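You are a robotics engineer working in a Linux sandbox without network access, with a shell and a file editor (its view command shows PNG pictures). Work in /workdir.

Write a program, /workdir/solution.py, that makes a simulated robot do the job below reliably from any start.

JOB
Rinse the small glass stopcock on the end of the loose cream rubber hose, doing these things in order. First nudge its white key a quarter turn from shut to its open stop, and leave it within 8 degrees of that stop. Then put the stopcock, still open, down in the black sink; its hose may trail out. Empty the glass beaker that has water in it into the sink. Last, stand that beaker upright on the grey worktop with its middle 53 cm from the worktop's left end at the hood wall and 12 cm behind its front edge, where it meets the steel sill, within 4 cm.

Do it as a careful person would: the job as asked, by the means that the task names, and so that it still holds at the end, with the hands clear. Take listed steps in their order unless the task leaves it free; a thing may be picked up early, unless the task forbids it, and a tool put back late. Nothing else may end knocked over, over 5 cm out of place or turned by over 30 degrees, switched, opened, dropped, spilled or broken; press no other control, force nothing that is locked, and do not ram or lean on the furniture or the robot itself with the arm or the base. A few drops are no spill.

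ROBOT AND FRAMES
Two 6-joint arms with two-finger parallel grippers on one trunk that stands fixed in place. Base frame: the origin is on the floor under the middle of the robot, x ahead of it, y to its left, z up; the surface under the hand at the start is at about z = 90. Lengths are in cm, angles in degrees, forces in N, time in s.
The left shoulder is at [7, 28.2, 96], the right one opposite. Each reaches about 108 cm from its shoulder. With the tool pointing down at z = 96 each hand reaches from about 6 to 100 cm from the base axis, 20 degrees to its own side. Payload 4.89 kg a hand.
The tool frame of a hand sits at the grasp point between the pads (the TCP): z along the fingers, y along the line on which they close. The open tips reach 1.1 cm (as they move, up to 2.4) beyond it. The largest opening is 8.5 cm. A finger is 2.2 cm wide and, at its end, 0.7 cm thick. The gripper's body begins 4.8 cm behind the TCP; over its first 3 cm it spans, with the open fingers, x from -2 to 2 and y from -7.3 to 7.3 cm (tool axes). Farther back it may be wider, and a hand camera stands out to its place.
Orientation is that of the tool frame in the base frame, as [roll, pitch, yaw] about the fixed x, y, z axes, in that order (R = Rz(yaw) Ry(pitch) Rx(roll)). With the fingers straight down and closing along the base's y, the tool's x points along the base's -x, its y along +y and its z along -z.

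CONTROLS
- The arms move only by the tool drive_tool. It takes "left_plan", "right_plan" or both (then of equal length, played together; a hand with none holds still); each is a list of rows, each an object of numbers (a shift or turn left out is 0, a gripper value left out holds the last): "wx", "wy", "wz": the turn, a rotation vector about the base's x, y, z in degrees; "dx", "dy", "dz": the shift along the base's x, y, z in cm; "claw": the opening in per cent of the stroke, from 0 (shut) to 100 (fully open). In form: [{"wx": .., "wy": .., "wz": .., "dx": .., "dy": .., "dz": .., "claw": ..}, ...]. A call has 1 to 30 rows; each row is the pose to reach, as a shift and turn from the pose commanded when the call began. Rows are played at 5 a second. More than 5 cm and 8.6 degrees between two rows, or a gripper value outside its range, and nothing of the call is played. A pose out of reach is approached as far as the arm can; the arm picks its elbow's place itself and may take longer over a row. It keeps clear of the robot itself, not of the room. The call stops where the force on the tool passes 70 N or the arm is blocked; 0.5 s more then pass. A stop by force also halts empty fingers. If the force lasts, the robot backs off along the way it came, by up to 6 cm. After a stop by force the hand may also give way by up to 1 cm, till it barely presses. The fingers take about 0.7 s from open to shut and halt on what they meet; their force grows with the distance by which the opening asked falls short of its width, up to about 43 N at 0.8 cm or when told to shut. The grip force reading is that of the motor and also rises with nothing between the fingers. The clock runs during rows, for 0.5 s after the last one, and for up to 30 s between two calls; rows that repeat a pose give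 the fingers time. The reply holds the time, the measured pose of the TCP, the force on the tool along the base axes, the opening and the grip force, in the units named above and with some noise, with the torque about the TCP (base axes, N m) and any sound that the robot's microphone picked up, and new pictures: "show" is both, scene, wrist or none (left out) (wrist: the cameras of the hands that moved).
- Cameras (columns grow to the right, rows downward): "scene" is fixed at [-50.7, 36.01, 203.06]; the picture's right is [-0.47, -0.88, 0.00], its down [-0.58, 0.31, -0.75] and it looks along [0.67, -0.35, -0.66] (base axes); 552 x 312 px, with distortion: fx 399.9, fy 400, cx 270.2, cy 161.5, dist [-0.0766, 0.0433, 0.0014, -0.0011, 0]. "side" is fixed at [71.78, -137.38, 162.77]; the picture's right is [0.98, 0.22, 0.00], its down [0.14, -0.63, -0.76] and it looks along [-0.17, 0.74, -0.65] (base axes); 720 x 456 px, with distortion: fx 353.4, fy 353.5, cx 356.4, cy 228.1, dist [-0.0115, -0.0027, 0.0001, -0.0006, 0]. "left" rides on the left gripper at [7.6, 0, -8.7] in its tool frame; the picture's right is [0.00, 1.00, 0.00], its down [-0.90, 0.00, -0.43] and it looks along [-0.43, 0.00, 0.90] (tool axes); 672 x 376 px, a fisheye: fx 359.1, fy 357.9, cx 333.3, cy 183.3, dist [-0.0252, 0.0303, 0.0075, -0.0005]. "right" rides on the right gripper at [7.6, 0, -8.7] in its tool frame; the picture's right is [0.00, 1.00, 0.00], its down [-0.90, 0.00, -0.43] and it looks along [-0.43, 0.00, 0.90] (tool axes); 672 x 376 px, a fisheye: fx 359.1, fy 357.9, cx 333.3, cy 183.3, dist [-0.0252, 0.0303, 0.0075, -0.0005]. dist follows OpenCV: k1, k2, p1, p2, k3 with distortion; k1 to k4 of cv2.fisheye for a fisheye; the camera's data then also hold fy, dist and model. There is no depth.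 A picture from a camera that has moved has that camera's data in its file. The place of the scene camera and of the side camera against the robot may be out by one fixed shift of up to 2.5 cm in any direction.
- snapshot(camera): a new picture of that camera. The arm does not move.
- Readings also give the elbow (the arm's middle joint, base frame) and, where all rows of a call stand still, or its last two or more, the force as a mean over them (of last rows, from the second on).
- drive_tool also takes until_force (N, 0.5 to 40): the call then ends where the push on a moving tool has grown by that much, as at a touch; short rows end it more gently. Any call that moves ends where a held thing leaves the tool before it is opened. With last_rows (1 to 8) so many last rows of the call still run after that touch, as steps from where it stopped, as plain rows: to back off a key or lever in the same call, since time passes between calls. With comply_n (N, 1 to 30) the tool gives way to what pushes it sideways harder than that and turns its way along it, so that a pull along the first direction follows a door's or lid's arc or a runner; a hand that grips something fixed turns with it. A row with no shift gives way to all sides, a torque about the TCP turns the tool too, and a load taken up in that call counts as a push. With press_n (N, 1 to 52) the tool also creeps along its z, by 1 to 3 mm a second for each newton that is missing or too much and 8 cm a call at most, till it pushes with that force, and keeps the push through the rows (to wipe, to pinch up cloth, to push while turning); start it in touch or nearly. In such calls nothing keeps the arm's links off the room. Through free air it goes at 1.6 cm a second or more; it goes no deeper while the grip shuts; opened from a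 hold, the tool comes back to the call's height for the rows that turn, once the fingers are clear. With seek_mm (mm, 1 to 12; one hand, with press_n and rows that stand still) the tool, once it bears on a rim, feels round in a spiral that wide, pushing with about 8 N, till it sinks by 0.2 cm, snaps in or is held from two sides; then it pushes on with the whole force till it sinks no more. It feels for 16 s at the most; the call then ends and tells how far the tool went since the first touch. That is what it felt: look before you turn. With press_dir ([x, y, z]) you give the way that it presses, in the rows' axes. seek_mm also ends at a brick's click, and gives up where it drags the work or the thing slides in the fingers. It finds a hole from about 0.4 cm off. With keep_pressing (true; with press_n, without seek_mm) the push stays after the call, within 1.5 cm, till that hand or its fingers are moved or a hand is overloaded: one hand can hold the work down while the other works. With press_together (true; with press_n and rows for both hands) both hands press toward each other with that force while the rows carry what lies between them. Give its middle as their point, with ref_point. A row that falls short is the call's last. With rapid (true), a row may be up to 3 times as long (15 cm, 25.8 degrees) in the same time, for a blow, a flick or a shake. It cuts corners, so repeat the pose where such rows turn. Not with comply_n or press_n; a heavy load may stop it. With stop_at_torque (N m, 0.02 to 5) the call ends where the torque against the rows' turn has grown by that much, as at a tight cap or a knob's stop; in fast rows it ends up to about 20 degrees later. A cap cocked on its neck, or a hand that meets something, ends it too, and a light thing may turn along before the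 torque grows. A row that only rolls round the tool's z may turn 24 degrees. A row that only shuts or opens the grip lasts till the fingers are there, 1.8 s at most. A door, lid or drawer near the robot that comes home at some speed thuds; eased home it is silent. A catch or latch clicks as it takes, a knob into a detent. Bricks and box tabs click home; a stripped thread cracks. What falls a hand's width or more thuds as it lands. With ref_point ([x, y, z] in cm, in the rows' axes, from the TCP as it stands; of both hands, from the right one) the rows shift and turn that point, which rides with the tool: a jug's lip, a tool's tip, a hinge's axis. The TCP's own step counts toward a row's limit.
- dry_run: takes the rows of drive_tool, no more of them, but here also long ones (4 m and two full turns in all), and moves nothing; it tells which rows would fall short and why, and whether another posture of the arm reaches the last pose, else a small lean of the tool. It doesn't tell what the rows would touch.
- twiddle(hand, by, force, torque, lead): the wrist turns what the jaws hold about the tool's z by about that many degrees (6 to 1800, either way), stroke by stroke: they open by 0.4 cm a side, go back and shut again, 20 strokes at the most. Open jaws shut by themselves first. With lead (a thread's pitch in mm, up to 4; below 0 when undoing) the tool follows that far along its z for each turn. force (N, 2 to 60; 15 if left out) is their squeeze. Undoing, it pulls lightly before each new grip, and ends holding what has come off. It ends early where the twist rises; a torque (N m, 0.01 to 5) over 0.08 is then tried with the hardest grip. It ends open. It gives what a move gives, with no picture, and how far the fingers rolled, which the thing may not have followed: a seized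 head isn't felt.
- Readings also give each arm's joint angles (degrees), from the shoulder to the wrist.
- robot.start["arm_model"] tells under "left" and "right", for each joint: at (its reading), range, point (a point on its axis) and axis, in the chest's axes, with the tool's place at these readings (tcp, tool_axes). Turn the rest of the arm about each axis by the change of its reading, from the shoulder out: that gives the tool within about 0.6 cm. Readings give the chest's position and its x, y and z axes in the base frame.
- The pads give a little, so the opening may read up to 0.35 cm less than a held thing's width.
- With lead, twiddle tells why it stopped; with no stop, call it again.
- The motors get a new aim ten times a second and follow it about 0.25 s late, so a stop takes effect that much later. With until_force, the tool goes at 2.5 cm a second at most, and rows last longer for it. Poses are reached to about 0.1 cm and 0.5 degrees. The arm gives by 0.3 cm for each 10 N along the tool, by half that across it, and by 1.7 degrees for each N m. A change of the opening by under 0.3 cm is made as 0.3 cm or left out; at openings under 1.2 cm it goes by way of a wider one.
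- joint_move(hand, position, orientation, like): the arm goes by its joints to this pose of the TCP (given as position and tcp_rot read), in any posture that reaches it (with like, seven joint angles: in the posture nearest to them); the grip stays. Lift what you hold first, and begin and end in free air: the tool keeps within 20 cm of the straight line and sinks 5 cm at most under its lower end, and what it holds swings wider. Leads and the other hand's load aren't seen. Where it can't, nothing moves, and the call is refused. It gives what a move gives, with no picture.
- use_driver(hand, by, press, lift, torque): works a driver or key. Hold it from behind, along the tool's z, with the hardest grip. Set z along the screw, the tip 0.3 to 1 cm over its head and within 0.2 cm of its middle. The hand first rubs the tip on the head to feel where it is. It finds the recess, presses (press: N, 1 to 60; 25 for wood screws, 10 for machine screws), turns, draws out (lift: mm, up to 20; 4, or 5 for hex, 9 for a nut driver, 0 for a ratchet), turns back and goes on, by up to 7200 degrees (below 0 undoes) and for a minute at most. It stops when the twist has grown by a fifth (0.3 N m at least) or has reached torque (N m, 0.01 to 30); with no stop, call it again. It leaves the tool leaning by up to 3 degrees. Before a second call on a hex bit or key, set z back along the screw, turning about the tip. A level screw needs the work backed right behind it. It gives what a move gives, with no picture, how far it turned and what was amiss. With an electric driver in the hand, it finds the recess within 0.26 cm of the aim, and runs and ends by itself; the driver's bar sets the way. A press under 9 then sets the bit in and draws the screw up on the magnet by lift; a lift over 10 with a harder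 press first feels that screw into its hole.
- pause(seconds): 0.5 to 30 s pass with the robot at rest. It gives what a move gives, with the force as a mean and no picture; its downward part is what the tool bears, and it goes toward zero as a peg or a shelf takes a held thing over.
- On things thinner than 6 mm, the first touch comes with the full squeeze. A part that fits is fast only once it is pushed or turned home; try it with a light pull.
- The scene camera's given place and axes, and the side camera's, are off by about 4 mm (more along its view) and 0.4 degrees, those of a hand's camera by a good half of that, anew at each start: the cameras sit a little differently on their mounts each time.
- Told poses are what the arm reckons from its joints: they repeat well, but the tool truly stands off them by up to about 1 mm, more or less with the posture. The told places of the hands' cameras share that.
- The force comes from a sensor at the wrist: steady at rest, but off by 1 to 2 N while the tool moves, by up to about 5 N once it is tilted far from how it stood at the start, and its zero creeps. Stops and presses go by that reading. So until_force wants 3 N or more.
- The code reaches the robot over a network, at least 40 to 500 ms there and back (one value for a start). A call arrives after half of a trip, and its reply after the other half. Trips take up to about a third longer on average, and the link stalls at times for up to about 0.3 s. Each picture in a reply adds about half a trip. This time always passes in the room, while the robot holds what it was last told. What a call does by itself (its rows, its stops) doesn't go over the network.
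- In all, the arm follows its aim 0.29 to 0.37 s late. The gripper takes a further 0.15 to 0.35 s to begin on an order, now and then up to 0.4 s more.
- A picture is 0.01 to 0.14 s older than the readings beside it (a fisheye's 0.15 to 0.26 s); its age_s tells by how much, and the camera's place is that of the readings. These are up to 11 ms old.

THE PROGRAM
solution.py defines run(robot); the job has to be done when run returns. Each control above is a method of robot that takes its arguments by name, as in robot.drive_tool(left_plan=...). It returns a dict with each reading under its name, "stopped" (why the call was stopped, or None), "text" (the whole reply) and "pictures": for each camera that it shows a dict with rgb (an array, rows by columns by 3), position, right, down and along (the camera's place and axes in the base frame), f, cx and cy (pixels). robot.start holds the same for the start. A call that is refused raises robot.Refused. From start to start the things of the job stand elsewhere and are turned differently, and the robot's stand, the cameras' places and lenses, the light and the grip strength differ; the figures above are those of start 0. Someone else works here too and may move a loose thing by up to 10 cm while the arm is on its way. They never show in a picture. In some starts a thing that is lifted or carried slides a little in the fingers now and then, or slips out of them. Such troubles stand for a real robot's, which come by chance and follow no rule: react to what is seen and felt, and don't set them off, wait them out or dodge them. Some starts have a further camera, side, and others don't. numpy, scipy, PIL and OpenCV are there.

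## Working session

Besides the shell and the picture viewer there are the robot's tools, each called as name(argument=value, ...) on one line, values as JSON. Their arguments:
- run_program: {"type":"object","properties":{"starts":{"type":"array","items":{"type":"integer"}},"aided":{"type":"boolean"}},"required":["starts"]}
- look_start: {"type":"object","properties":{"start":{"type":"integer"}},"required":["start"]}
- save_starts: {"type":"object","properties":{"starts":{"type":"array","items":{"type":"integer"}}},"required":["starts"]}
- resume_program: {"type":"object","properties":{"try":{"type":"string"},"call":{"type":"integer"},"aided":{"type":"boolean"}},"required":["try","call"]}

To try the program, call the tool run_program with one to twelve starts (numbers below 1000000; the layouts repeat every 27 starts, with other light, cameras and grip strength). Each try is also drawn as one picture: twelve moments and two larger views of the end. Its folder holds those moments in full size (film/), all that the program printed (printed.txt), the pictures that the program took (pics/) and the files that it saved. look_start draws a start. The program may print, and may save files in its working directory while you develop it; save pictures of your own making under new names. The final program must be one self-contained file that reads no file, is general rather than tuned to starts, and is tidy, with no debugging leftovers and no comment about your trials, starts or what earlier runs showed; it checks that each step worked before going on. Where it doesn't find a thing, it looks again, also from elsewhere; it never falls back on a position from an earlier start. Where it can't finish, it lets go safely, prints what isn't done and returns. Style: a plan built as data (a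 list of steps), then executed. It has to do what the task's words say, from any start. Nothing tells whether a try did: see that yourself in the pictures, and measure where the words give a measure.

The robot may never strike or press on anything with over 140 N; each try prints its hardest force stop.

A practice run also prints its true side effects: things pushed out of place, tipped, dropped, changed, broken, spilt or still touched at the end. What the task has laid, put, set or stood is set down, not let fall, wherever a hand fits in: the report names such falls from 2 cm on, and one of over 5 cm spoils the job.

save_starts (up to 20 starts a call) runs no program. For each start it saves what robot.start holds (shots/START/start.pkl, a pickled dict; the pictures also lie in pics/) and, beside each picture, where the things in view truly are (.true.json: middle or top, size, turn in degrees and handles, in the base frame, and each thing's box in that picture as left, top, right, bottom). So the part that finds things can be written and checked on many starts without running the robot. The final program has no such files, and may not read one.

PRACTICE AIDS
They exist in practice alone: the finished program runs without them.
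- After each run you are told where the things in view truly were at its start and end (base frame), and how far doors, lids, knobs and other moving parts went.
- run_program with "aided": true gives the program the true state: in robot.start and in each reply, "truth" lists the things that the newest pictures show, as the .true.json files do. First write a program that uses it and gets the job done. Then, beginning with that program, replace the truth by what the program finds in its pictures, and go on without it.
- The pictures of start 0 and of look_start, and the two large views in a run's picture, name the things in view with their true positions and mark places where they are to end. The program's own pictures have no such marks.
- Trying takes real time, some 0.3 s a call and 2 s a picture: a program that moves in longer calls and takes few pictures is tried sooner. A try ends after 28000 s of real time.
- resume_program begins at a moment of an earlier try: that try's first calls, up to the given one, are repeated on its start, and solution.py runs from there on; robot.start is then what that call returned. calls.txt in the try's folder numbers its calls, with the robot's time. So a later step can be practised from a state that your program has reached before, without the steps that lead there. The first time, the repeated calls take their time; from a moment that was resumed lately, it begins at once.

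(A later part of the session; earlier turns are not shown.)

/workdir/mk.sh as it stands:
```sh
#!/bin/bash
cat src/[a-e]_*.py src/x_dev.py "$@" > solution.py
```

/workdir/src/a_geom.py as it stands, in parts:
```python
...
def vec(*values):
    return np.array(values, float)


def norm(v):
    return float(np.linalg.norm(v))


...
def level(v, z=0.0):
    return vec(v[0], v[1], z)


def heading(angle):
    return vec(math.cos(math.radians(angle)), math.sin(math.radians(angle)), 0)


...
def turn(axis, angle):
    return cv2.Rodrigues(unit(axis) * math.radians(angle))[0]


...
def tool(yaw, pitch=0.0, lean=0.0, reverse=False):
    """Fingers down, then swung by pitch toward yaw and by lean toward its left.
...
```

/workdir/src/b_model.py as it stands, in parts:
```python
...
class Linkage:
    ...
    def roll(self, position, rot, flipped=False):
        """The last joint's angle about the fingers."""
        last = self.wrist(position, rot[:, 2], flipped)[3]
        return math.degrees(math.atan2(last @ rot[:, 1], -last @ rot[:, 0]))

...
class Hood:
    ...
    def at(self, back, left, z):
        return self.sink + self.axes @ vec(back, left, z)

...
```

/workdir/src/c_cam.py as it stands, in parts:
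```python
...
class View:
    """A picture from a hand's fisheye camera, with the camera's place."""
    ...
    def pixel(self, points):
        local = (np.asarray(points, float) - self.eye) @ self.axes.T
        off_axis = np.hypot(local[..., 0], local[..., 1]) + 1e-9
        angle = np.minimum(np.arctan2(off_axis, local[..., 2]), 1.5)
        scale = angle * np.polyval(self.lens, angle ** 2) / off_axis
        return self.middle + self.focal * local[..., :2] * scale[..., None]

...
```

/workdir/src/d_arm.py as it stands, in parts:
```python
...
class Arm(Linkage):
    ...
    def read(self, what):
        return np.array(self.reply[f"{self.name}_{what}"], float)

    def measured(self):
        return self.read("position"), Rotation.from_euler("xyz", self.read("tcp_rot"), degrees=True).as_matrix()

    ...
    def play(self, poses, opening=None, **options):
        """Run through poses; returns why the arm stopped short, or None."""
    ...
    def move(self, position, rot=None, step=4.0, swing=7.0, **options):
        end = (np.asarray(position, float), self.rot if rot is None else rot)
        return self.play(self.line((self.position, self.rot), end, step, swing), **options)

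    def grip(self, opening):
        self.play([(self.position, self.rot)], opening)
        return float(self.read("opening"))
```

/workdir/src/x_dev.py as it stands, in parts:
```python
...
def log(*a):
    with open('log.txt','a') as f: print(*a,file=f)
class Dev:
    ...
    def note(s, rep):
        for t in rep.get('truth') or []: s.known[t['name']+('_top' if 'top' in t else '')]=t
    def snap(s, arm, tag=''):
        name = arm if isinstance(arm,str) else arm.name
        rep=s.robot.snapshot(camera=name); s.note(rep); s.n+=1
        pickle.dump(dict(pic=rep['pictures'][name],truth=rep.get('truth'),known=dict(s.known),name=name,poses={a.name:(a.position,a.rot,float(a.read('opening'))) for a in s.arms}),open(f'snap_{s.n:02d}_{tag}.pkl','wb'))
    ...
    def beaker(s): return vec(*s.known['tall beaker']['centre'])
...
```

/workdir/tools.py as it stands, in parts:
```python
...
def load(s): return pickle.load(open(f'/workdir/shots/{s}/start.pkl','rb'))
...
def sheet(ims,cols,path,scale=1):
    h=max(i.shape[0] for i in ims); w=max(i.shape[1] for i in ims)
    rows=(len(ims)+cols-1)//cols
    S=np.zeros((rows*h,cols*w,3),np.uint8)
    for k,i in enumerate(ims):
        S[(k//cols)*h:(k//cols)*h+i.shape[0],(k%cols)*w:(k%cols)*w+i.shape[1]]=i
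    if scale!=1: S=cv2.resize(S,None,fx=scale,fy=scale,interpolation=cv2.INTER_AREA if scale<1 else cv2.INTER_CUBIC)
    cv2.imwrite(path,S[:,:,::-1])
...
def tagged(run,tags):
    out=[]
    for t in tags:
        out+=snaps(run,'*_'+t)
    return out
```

View /workdir/v/a.png

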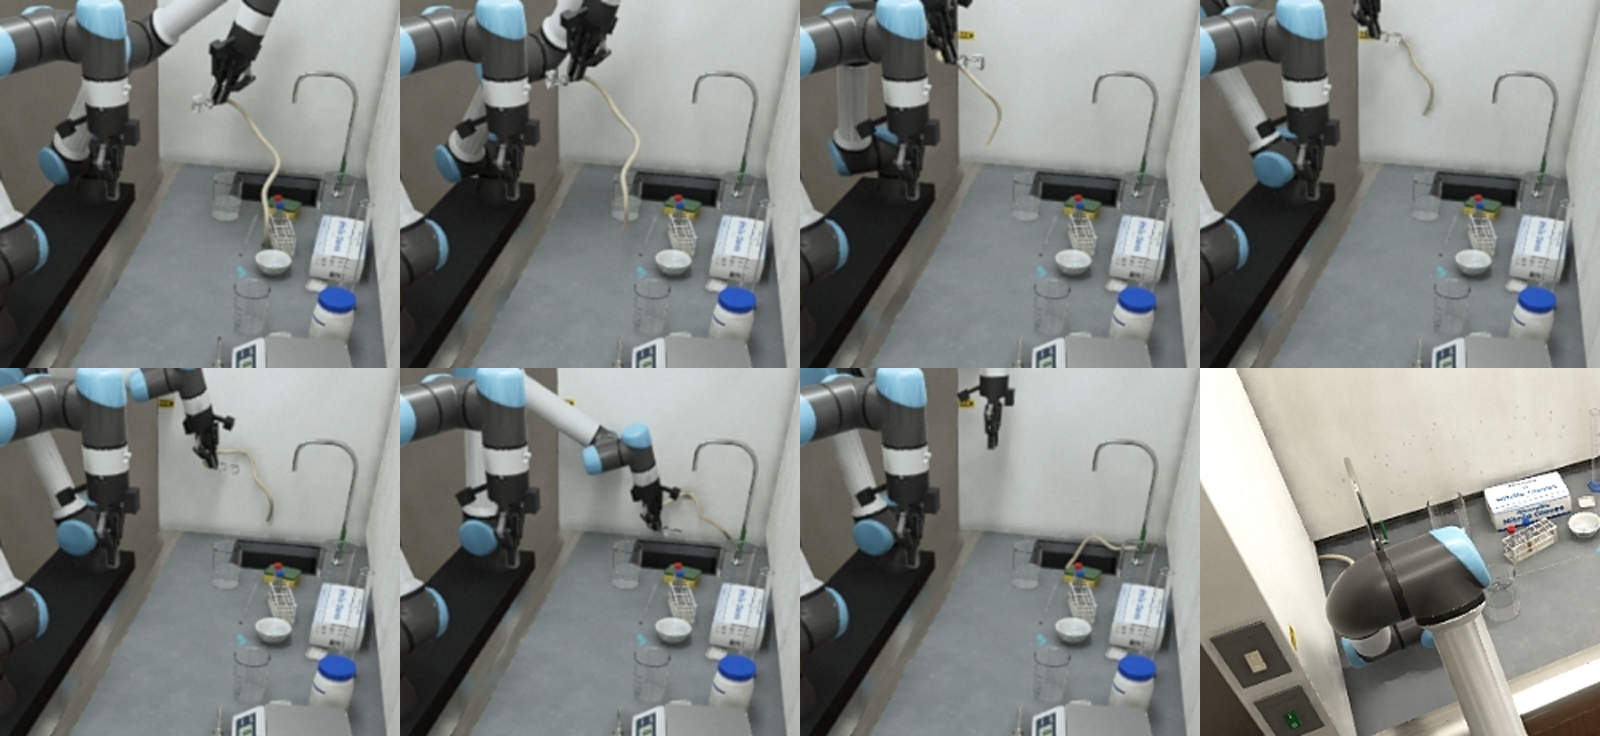

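View /workdir/v/b.png

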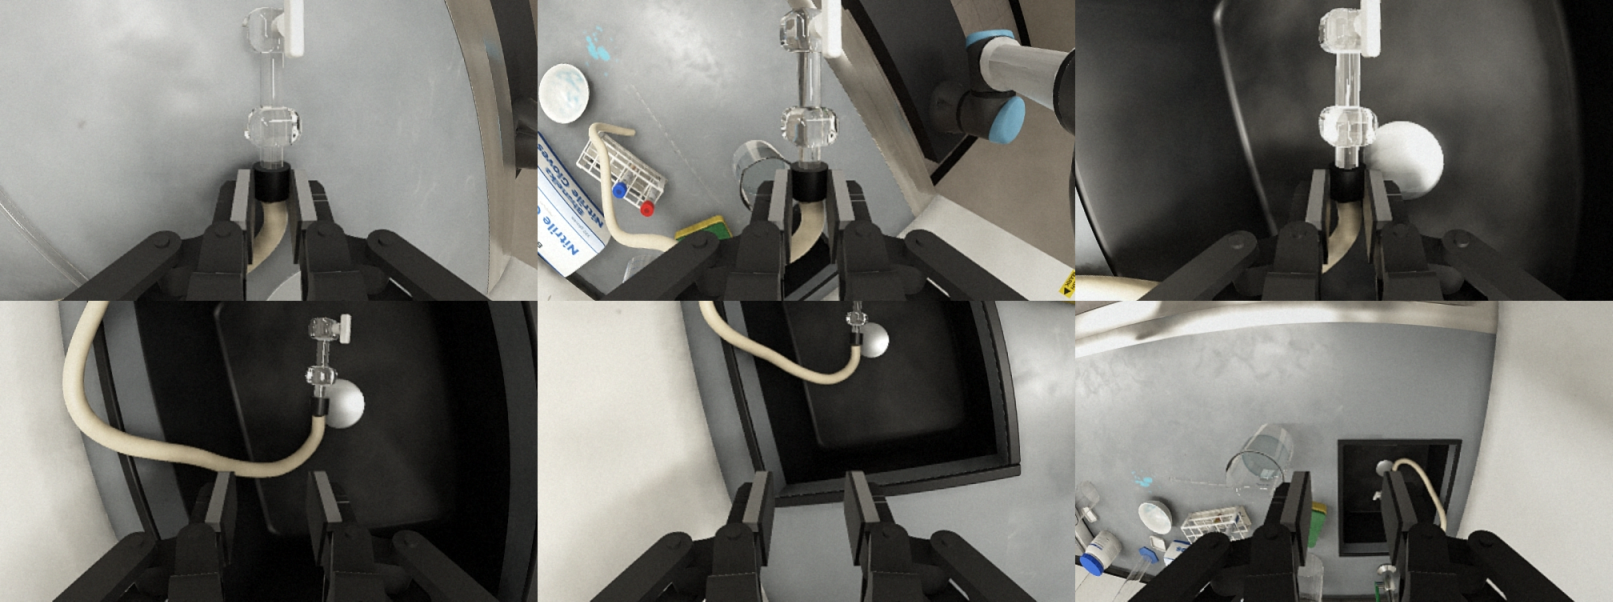

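```bash
cd /workdir
python3 - <<'EOF'
s=open('src/x_dev.py').read()
s+='''    def weigh(d,arm,tag):
        arm.reply=d.robot.pause(seconds=1.5); d.note(arm.reply); b=d.known['tall beaker']
        log(tag,'t',arm.reply['time_s'],arm.read('position'),'F',arm.read('wrist_force'),'M',arm.read('moment'),'o',arm.read('opening'),arm.read('finger_force'),{k:v for k,v in b.items() if k not in('name','size','box')},[l for l in arm.reply['text'].splitlines() if 'sound' in l or 'hear' in l])
    def pour(d):
        arm=d.right; hood=d.hood; bk=d.beaker()
        az=50; dip=10
        side=lambda az: tool(az,90-dip,0,True)
        p=hood.at(-24,-58,118); R=side(az)
        arm.reply=d.robot.joint_move(hand='right',position=[float(v) for v in p],orientation=[float(v) for v in Rotation.from_matrix(R).as_euler('xyz',degrees=True)],like=[45,0,0,110,20,-90,0])
        log(arm.reply['text'])
        arm.position,arm.rot=arm.measured(); arm.flipped=arm.read('joint angles')[5]<0; log('roll',arm.roll(arm.position,arm.rot,arm.flipped))
        d.snap('side','p0'); d.snap(arm,'far')
        g=level(bk,96.8)
        arm.move(g-14*heading(az)+10*Z,R,opening=8.5); d.snap(arm,'b1')
        arm.move(g-10*heading(az)+1*Z,R); d.snap(arm,'b2')
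        arm.move(g-6*heading(az),R,step=2); d.snap(arm,'b3'); d.weigh(arm,'empty')
        arm.move(g,step=1,until_force=5); d.snap(arm,'b4')
        arm.grip(0); d.weigh(arm,'gripped')
        arm.move(g+8*Z,step=1.5); d.weigh(arm,'lifted'); d.snap(arm,'b5')
        target=hood.at(1,0,0); way=heading(az+90)
        def pose(t):
            Q=turn(-heading(az),t); lip=Q@(4.3*Z+4.2*way)
            return level(target-2*way-lip,105),Q@R
        arm.move(*pose(0),step=2); d.snap(arm,'b6')
        for a,b in ((0,40),(40,60),(60,80),(80,100),(100,125)):
            log(arm.play([pose(t) for t in np.arange(a+2.5,b+.1,2.5)])); d.weigh(arm,b)
            if b in (60,100): d.snap(arm,'t%d'%b); d.snap('side','p%d'%b)
        arm.play([pose(t) for t in np.arange(120,-.1,-5)]); d.weigh(arm,'back'); d.snap(arm,'b7')
        arm.move(level(hood.goal,105),step=3)
        arm.move(level(hood.goal,98),step=2)
        log(arm.move(level(hood.goal,96),step=.3,until_force=4)); d.weigh(arm,'down')
        arm.grip(8.5); arm.move(arm.position-9*heading(az),step=1.5); d.snap(arm,'b8'); arm.move(arm.position+12*Z-3*heading(az)); d.snap(arm,'b9'); d.weigh(arm,'end')
'''
open('src/x_dev.py','w').write(s)
EOF
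cat > e4.py <<'EOF'
def run(robot):
    d=Dev(robot); d.pour()
EOF
./mk.sh e4.py; tail -4 runs/006_start0/calls.txt
```

```text
56 110.8 s drive_tool
57 112.4 s drive_tool
58 112.6 s snapshot
59 112.9 s snapshot
```

resume_program(try="006_start0", call=58, aided=true)

```text
start 0: the program ran to its end; ended at 197 s after 47 calls; force stops 0; side effects: none; picture: runs/007_start0/film.png
truly, at the start (base frame, cm): stopcock key middle [48.4, -0.2, 93.0], turned to 0.0 degrees (shut 0.0, open 90.0); glass stopcock middle [50.3, 2.6, 91.1], turned 55.0 degrees; cup sink top [68.0, 38.0, 75.7], turned -90.0 degrees; tall beaker middle [55.1, 15.7, 95.6], turned 105.0 degrees; cup sink middle [68.0, 38.0, 80.7], turned -90.0 degrees; hood worktop front top [47.5, -50.0, 90.0], turned -90.0 degrees; tube cap middle [70.7, 2.8, 100.3], turned -90.0 degrees; tube cap middle [69.7, 7.1, 100.3], turned -90.0 degrees; spare hose middle [66.1, -4.7, 92.8]; stirring rod middle [63.3, 5.0, 90.3], turned -94.0 degrees; assay tube middle [70.7, 2.8, 95.5], turned -90.0 degrees; assay tube middle [69.7, 7.1, 95.5], turned -90.0 degrees; hood light switch middle [25.2, 58.0, 130.1], turned to 11.0 degrees (shut -11.0, open 11.0); hood fan switch middle [25.2, 58.0, 115.1], turned to 11.0 degrees (shut -11.0, open 11.0); small rack middle [72.0, 2.0, 92.6], turned -77.0 degrees; evaporating basin middle [71.0, -13.0, 91.8], turned -90.0 degrees
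truly, at the end (base frame, cm): cup sink top [68.0, 38.0, 75.7], turned -90.0 degrees; tall beaker middle [47.0, 0.0, 95.6], turned 105.0 degrees; cup sink middle [68.0, 38.0, 80.7], turned -90.0 degrees; hood worktop front top [47.5, -50.0, 90.0], turned -90.0 degrees; stirring rod middle [63.3, 5.0, 90.4], turned -94.0 degrees; tube cap middle [70.7, 2.8, 100.3], turned -90.0 degrees; hood light switch middle [25.2, 58.0, 130.1], turned to 11.0 degrees (shut -11.0, open 11.0); tube cap middle [69.7, 7.1, 100.3], turned -90.0 degrees; hood fan switch middle [25.2, 58.0, 115.1], turned to 11.0 degrees (shut -11.0, open 11.0); assay tube middle [70.7, 2.8, 95.5], turned -90.0 degrees; evaporating basin middle [71.0, -13.0, 91.8], turned -90.0 degrees; assay tube middle [69.7, 7.1, 95.5], turned -90.0 degrees; small rack middle [72.0, 2.0, 92.6], turned -77.0 degrees; medium beaker middle [68.0, -37.0, 94.8], turned -62.0 degrees; sponge middle [71.0, 20.5, 91.6]
truly, parts that move: stopcock key turns from 0 (shut) to 90 (open) degrees: 0 at the start, 0 to 90 on the way, 90 at the end; hood light switch turns from -11 (shut) to 11 (open) degrees: 11 at the start, 11 to 11 on the way, 11 at the end; hood fan switch turns from -11 (shut) to 11 (open) degrees: 11 at the start, 11 to 11 on the way, 11 at the end; water tap lever turns from 0 (shut) to 80 (open) degrees: 0 at the start, 0 to 0 on the way, 0 at the end
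```

```bash
cd /workdir; grep -v '^left\|^chest' runs/007_start0/log.txt | cut -c1-230; python3 -c "
from tools import *
ims=[s['pic']['rgb'] for s in tagged('007',['far','b1','b2','b3','b4','b6','t60','t100','b7'])]
ims+=[cv2.resize(s['pic']['rgb'][40:191,260:530],(672,376),interpolation=cv2.INTER_CUBIC) for s in tagged('007',['p0','p60','p100'])]
sheet(ims,3,'v/a.png',.9)
"
```

```text
time_s: 115.8
right_position: [44.0, -19.99, 117.98]
right_tcp_rot: [-179.1, -80.1, 49.1]
right_wrist_force: [-0.2, 4.0, -1.3]
right_moment: [-0.08, -0.14, -0.27]
right_opening: 0.0
right_finger_force: 35.2
right_joint angles: [-26.3, -19.5, 0.0, 118.1, -27.8, -16.9, -35.0]
right_elbow: [-6.4, -35.11, 136.1]
roll -35.18923778744185
empty t 125.7 [51.21 11.11 96.83] F [ 0.4  2.8 -1.8] M [-0.01 -0.18 -0.11] o 8.52 0.0 {'centre': [55.1, 15.7, 95.6], 'yaw': 105.0, 'tilt': 0, 'foot_top_z': [90.0, 101.1]} []
gripped t 133.7 [55.07 15.68 96.84] F [ 0.   3.1 -1.5] M [-0.05 -0.18 -0.21] o 7.97 42.1 {'centre': [55.1, 15.7, 95.6], 'yaw': 105.0, 'tilt': 0, 'foot_top_z': [90.0, 101.1]} []
lifted t 138.2 [ 55.06  15.68 104.8 ] F [ 0.   3.1 -5.4] M [ 0.04 -0.2  -0.19] o 7.97 42.8 {'centre': [55.1, 15.7, 103.6], 'yaw': 105.0, 'tilt': 0, 'foot_top_z': [98.0, 109.1]} []
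None
40 t 149.0 [ 75.12  32.84 105.  ] F [ 0.4  3.3 -5.5] M [ 0.05 -0.19 -0.22] o 7.97 42.5 {'centre': [75.8, 32.4, 104.0], 'yaw': 98.0, 'tilt': 40, 'foot_top_z': [95.9, 112.1]} []
None
60 t 153.7 [ 75.02  32.97 104.97] F [-0.2  3.8 -5.3] M [ 0.05 -0.2  -0.33] o 7.97 41.8 {'centre': [75.9, 32.3, 104.3], 'yaw': 86.0, 'tilt': 60, 'foot_top_z': [96.3, 112.2]} []
None
80 t 158.8 [ 74.33  33.53 105.06] F [ 0.3  3.9 -4.2] M [ 0.08 -0.24 -0.32] o 7.97 41.5 {'centre': [75.3, 32.8, 104.8], 'yaw': 64.0, 'tilt': 80, 'foot_top_z': [97.9, 111.6]} []
None
100 t 163.3 [ 73.2   34.48 105.04] F [ 0.4  3.2 -3.6] M [ 0.1  -0.25 -0.22] o 7.97 41.2 {'centre': [74.2, 33.7, 105.2], 'yaw': 36.0, 'tilt': 100, 'foot_top_z': [98.4, 112.0]} []
None
125 t 168.8 [ 71.39  35.96 105.05] F [ 0.1  3.5 -3.5] M [ 0.12 -0.25 -0.26] o 7.97 40.9 {'centre': [72.2, 35.4, 105.7], 'yaw': 11.0, 'tilt': 125, 'foot_top_z': [97.6, 113.8]} []
back t 177.9 [ 73.67  33.84 104.94] F [ 0.7  3.4 -3.3] M [ 0.02 -0.18 -0.14] o 7.97 40.6 {'centre': [73.7, 33.9, 103.7], 'yaw': 105.0, 'tilt': 0, 'foot_top_z': [98.1, 109.2]} []
stopped in row 8 (right hand): the force on the tool changed by as much as was asked; the commanded pose now lies on the row's line, as far along as the tool got
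down t 188.7 [4.702e+01 3.000e-02 9.683e+01] F [ 0.6  3.  -1.3] M [-0.04 -0.2  -0.14] o 7.97 40.5 {'centre': [47.0, 0.1, 95.6], 'yaw': 105.0, 'tilt': 0, 'foot_top_z': [90.0, 101.2]} []
end t 197.2 [ 39.2   -9.21 108.85] F [ 0.   3.3 -2. ] M [-0.01 -0.2  -0.22] o 8.52 0.0 {'centre': [47.0, 0.0, 95.6], 'yaw': 105.0, 'tilt': 0, 'foot_top_z': [90.0, 101.1]} []
```

View /workdir/v/a.png

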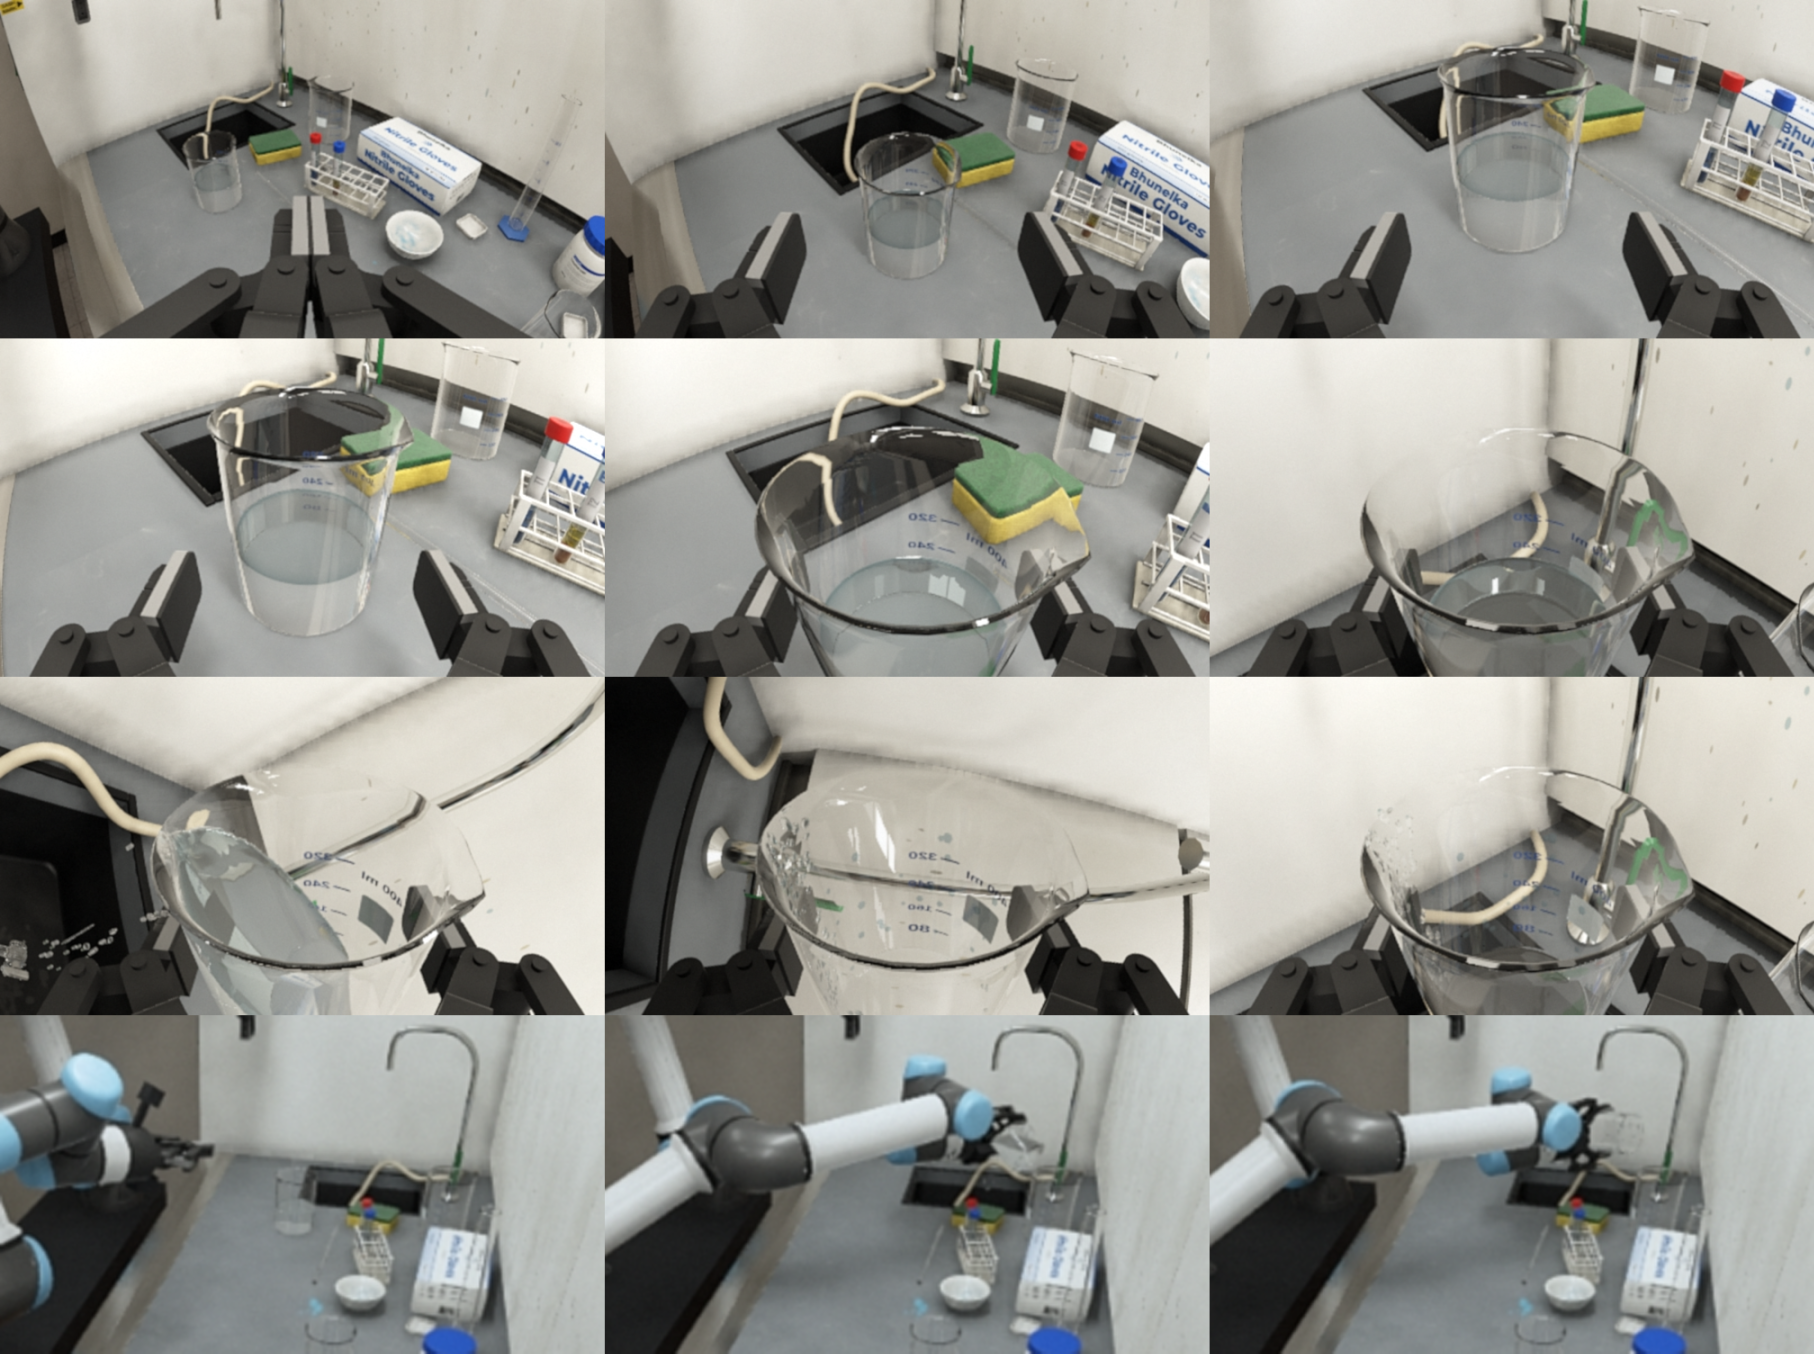

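```bash
cd /workdir
cat > v1.py <<'EOF'
exec(''.join(open('src/'+f).read() for f in ('a_geom.py','c_cam.py')))
from tools import *
def sample(img,px):
    return ndimage.map_coordinates(img,[px[...,1],px[...,0]],order=1,mode='nearest')
def pad_edges(tip,half):
    pts=[];out=[]
    for side in (-1,1):
        for z in np.linspace(-1.6,-.3,8): pts.append((-1.1,side*half,tip+z)); out.append((-1,0,0))
        for x in np.linspace(-.8,.8,8): pts.append((x,side*half,tip)); out.append((0,0,1))
    return np.array(pts),np.array(out,float)
def calib(pic,p,R,tip,half):
    v=View(pic); grey=cv2.GaussianBlur(v.rgb.astype(np.float32).mean(2),(0,0),.8)
    pts,out=pad_edges(tip,half); P=p+pts@R.T; O=out@R.T
    T=np.cross(O,R[:,1])
    px=v.pixel(P); t=v.pixel(P+.1*T)-px; n=np.stack([-t[:,1],t[:,0]],1); n/=np.linalg.norm(n,axis=1)[:,None]
    n*=np.sign(((v.pixel(P+.1*O)-px)*n).sum(1))[:,None]
    s=np.arange(-22,22.1,.25)
    prof=sample(grey,px[:,None]+s[None,:,None]*n[:,None])
    dark=np.percentile(prof,5,axis=1)[:,None]
    g=np.gradient(np.minimum(prof,dark+200),axis=1)
    first=np.argmax(prof>dark+35,axis=1)
    idx=np.arange(len(s))[None]
    g=np.where(abs(idx-first[:,None])<10,g,0); w=np.maximum(g-.6*g.max(1,keepdims=True),0)
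    off=(w*s).sum(1)/(w.sum(1)+1e-6); good=(g.max(1)>2)&(first>4)
    J=np.stack([((v.pixel(P-.05*R[:,k])-px)*n).sum(1)/.05 for k in range(3)],1)
    r=optimize.least_squares(lambda c:np.r_[(J@c-off)[good],c/.3],np.zeros(3),loss='soft_l1',f_scale=.5)
    return r.x,np.median(abs((J@r.x-off)[good])),good.sum()
if __name__=='__main__':
  for tip,half in ((1.1,4.26),):
    C=[]
    for s in range(27):
        st=load(s)
        for h in ('right','left'):
            p=vec(*st[h+'_position']); R=Rotation.from_euler('xyz',st[h+'_tcp_rot'],degrees=True).as_matrix()
            c,res,n=calib(st['pictures'][h],p,R,tip,half); C.append(c)
            if s<9: print(s,h,c.round(2),round(res,2),n,((st['pictures'][h]['position']-p)@R).round(2))
    print(np.mean(C,0),np.median(C,0),np.std(C,0))
EOF
python3 v1.py
```

```text
0 right [-0.24 -0.22  0.23] 0.13 28 [ 7.69 -0.08 -8.78]
0 left [-0.36 -0.23  0.24] 0.16 29 [ 7.51  0.02 -8.67]
1 right [-0.25  0.14  0.11] 0.18 29 [ 7.61 -0.15 -8.79]
1 left [0.21 0.17 0.07] 0.23 24 [ 7.48  0.06 -8.67]
2 right [-0.12 -0.19  0.36] 0.18 27 [ 7.59  0.11 -8.75]
2 left [-0.13 -0.03 -0.38] 0.24 27 [ 7.56 -0.06 -8.67]
3 right [0.03 0.17 0.23] 0.15 27 [ 7.6  -0.11 -8.76]
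3 left [ 0.58  0.22 -0.43] 0.18 15 [ 7.56  0.05 -8.63]
4 right [ 0.09  0.16 -0.39] 0.1 26 [ 7.67 -0.06 -8.79]
4 left [ 0.18  0.12 -0.02] 0.33 22 [ 7.48  0.02 -8.68]
5 right [-0.16  0.26  0.66] 0.39 30 [ 7.53 -0.13 -8.81]
5 left [ 0.02 -0.03 -0.13] 0.52 26 [ 7.54  0.07 -8.68]
6 right [ 0.06  0.51 -0.32] 0.23 25 [ 7.67 -0.06 -8.76]
6 left [ 0.21  0.02 -0.31] 0.17 19 [ 7.49  0.02 -8.68]
7 right [-0.17 -0.03  0.24] 0.14 28 [ 7.52 -0.15 -8.8 ]
7 left [ 0.03 -0.06  0.13] 0.18 20 [ 7.56  0.09 -8.68]
8 right [-0.1   0.17  0.49] 0.26 29 [ 7.5  -0.13 -8.81]
8 left [-0.41  0.09  0.49] 0.2 30 [ 7.58  0.1  -8.66]
[-0.05047703  0.03059388  0.04006615] [-0.05594525  0.06151135  0.07840773] [0.21639918 0.18907368 0.2926357 ]
```

```bash
cd /workdir; ls; cat mk.sh; cat src/a_geom.py src/b_model.py src/c_cam.py
```

```text
base.py
e1.py
e2.py
e3.py
e4.py
mk.sh
pics
runs
shots
solution.py
src
start0
t1.py
t2.py
tools.py
v
v1.py
#!/bin/bash
cat src/[a-e]_*.py src/x_dev.py "$@" > solution.py
"""Open a glass stopcock, lay it in the sink, empty the beaker over it and stand the beaker at its place.

Lengths are in cm and angles in degrees, in the robot's base frame.
"""
import itertools
import math

import cv2
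import numpy as np
from scipy import ndimage, optimize
from scipy.spatial.transform import Rotation, Slerp

X, Y, Z = np.eye(3)

# The task's measures.
TOP = 90.0
GOAL_FROM_WALL, GOAL_FROM_EDGE = 53.0, 12.0

# The shapes of the things.
SINK_RIM, SINK_OPENING, SINK_DEPTH = (28.0, 22.0), (26.0, 20.0), 14.3
COLLAR_Z, COLLAR_RADIUS, KEY_TO_COLLAR = TOP + 1.1, 0.8, 6.8
KEY_TOP, KEY_HALF_LENGTH, KEY_HALF_WIDTH = TOP + 3.8, 1.2, 0.25
HOSE_RADIUS = 0.6
BEAKER_RADIUS, RIM_RADIUS, BEAKER_HEIGHT = 3.85, 4.2, 11.1

# The gripper.
STROKE, TIP, FINGER_HALF_WIDTH, FINGER_THICKNESS = 8.5, 2.4, 1.1, 0.7


class Trouble(Exception):
    """A step did not work."""


# ---------------------------------------------------------------- geometry

def vec(*values):
    return np.array(values, float)


def norm(v):
    return float(np.linalg.norm(v))


def unit(v):
    return np.asarray(v, float) / norm(v)


def level(v, z=0.0):
    return vec(v[0], v[1], z)


def heading(angle):
    return vec(math.cos(math.radians(angle)), math.sin(math.radians(angle)), 0)


def bearing(v):
    return math.degrees(math.atan2(v[1], v[0]))


def wrap(angle, period=360.0):
    return (angle + period / 2) % period - period / 2


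def turn(axis, angle):
    return cv2.Rodrigues(unit(axis) * math.radians(angle))[0]


def turn_vector(rot):
    return Rotation.from_matrix(rot).as_rotvec(degrees=True)


def tool(yaw, pitch=0.0, lean=0.0, reverse=False):
    """Fingers down, then swung by pitch toward yaw and by lean toward its left.

    The camera is on the side that faces away from yaw, or with reverse on the other side.
    """
    down = np.diag([1.0, -1.0, -1.0] if reverse else [-1.0, 1.0, -1.0])
    return turn(Z, yaw) @ turn(X, lean) @ turn(Y, -pitch) @ down


def beads(start, end, radius):
    """Spheres (x, y, z, radius) that fill a rod."""
    count = max(1, math.ceil(norm(np.subtract(end, start)) / (0.8 * radius)))
    return np.column_stack([np.linspace(start, end, count + 1), np.full(count + 1, radius)])


def gap_between(a, b):
    return float((np.linalg.norm(a[:, None, :3] - b[None, :, :3], axis=2) - a[:, None, 3] - b[None, :, 3]).min())


# ---------------------------------------------------------------- the arms and the room

def hand_shape(opening):
    """The gripper behind its fingertips, with its camera, as spheres in the tool frame."""
    parts = [beads((0, 0, -10.5), (0, 0, -26), 4.0), beads((0, -2, -7.5), (0, 2, -7.5), 2.2),
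             beads((-3.8, 0, -10), (-3.8, 0, -11), 2.3), beads((4, 0, -12), (8.2, 0, -10.1), 1.2),
             beads((8.2, -0.5, -10.1), (8.2, 0.5, -10.1), 2.0)]
    for side, x in itertools.product((-1, 1), (-0.9, 0.9)):
        joint = (x, side * (opening / 2 + 1.9), -2.2 - 0.15 * opening)
        knuckle = (x, side * (5.4 + 0.12 * opening), -6.6 - 0.25 * opening)
        parts += [beads((x / 2, side * (opening / 2 + 0.6), -1), (x / 2, side * (opening / 2 + 0.6), -2), 0.75),
                  beads(joint, knuckle, 1.0)]
    return np.vstack(parts)


class Linkage:
    """Where the links of one arm stand for a pose of its tool."""

    def __init__(self, model, chest):
        point = np.array(model["point"]) + chest
        across = np.array(model["axis"][1])
        self.base = point[0]
        self.offset = (point[6] - point[0]) @ across
        self.side = -np.sign(self.offset)
        self.upper = norm(np.cross(point[3] - point[1], across))
        self.fore = norm(np.cross(point[4] - point[3], across))
        finger = np.array(model["tool_axes"][2])
        self.link = norm(np.cross(point[6] - point[5], finger))
        self.hand = (np.array(model["tcp"]) + chest - point[5]) @ finger

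    def wrist(self, position, finger, flipped):
        """The wrist's centre, the arm plane's forward and left axes, and the axis of the last link."""
        centre = position - self.hand * finger
        out = level(centre - self.base)
        ahead = heading(bearing(out) - math.degrees(math.asin(np.clip(self.offset / norm(out), -1, 1))))
        left = vec(-ahead[1], ahead[0], 0)
        return centre, ahead, left, unit(np.cross(finger, left)) * (-1 if flipped else 1)

    def roll(self, position, rot, flipped=False):
        """The last joint's angle about the fingers."""
        last = self.wrist(position, rot[:, 2], flipped)[3]
        return math.degrees(math.atan2(last @ rot[:, 1], -last @ rot[:, 0]))

    def oriented(self, position, finger, roll, flipped=False):
        x = turn(finger, roll) @ -self.wrist(position, finger, flipped)[3]
        return np.column_stack([x, np.cross(finger, x), finger])

    def shape(self, position, rot, hand, flipped=False, strict=True):
        """Spheres that fill the arm and the hand, or None if the pose is beyond the joints."""
        centre, ahead, left, last = self.wrist(position, rot[:, 2], flipped)
        outward = self.side * left
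        wrist = centre - self.link * last - self.offset * left
        span = norm(wrist - self.base)
        reachable = (22 < span < self.upper + self.fore - 1.5 and abs(rot[:, 2] @ left) < 0.94
                     and abs(self.roll(position, rot, flipped)) < 172)
        if strict and not reachable:
            return None
        span = min(span, self.upper + self.fore - 0.01)
        rise = math.atan2(wrist[2] - self.base[2], (wrist - self.base) @ ahead)
        rise += math.acos((span ** 2 + self.upper ** 2 - self.fore ** 2) / (2 * span * self.upper))
        elbow = self.base + self.upper * (math.cos(rise) * ahead + math.sin(rise) * Z)
        corner = centre - self.link * last
        return np.vstack([
            np.column_stack([position + hand[:, :3] @ rot.T, hand[:, 3]]),
            beads(corner - last, centre, 4.0), beads(wrist + 1.3 * outward, corner, 4.0),
            beads(elbow, wrist, 4.0), beads(elbow - 2 * outward, elbow - 14 * outward, 5.6),
            beads(self.base - 13.8 * outward, elbow - 13.8 * outward, 5.2)])


class Hood:
    """The hood's fixed parts, placed by the sink's middle and heading and by the worktop's two edges."""

    def __init__(self, sink, yaw, to_edge, to_wall):
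        self.sink, self.yaw, self.to_edge, self.to_wall = level(sink), yaw, to_edge, to_wall
        self.axes = turn(Z, yaw)
        self.goal = self.at(GOAL_FROM_EDGE - to_edge, to_wall - GOAL_FROM_WALL, TOP)
        tap = [self.at(3, 0, TOP + 26), self.at(3.5, 0, TOP + 34), self.at(19, 0, TOP + 34), self.at(19, 0, TOP)]
        self.tap = np.vstack([beads(a, b, 1.2) for a, b in zip(tap, tap[1:])])

    def at(self, back, left, z):
        return self.sink + self.axes @ vec(back, left, z)

    def local(self, points):
        return (np.asarray(points)[..., :3] - self.sink) @ self.axes

    def clearance(self, spheres, beaker=None):
        """The gap from spheres to the hood, to the row of things at its back and to the beaker."""
        (back, left, z), radius = self.local(spheres).T, spheres[:, 3]

        def outside(*distances):
            distances = np.array(distances)
            return np.linalg.norm(np.maximum(distances, 0), axis=0) + np.minimum(distances.max(axis=0), 0)

        front = -self.to_edge - 10
        to_opening = np.minimum(SINK_OPENING[0] / 2 - abs(back), SINK_OPENING[1] / 2 - abs(left))
        gaps = [outside(z - TOP, front - back, to_opening),
                outside(self.to_wall - left, front - back),
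                outside(TOP + 82 - z, back - front - 6),
                outside(z - TOP - 11, 0.5 - back, left + SINK_RIM[1] / 2),
                outside(z - TOP - 10, -4 - back, left + 70)]
        if beaker is not None:
            across = np.linalg.norm(spheres[:, :2] - beaker[:2], axis=1)
            gaps.append(outside(z - TOP - BEAKER_HEIGHT, across - RIM_RADIUS - 0.2))
        return min(float((np.array(gaps) - radius).min()), gap_between(spheres, self.tap))


# ---------------------------------------------------------------- pictures

class View:
    """A picture from a hand's fisheye camera, with the camera's place."""

    def __init__(self, picture, shift=0.0):
        self.rgb = np.ascontiguousarray(picture["rgb"])
        self.eye = np.array(picture["position"], float) + shift
        self.axes = np.array([picture["right"], picture["down"], picture["along"]], float)
        self.focal = vec(picture["f"], picture["fy"])
        self.middle = vec(picture["cx"], picture["cy"])
        self.lens = np.r_[picture["dist"][::-1], 1.0]

    def pixel(self, points):
        local = (np.asarray(points, float) - self.eye) @ self.axes.T
        off_axis = np.hypot(local[..., 0], local[..., 1]) + 1e-9
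        angle = np.minimum(np.arctan2(off_axis, local[..., 2]), 1.5)
        scale = angle * np.polyval(self.lens, angle ** 2) / off_axis
        return self.middle + self.focal * local[..., :2] * scale[..., None]

    def ray(self, pixels):
        flat = (np.asarray(pixels, float) - self.middle) / self.focal
        angle = bent = np.linalg.norm(flat, axis=-1, keepdims=True) + 1e-9
        for _ in range(8):
            angle = bent / np.polyval(self.lens, angle ** 2)
        return np.concatenate([flat / bent * np.sin(angle), np.cos(angle)], axis=-1) @ self.axes

    def point(self, pixels, z):
        rays = self.ray(pixels)
        return self.eye + rays * (z - self.eye[2]) / rays[..., 2:]
```

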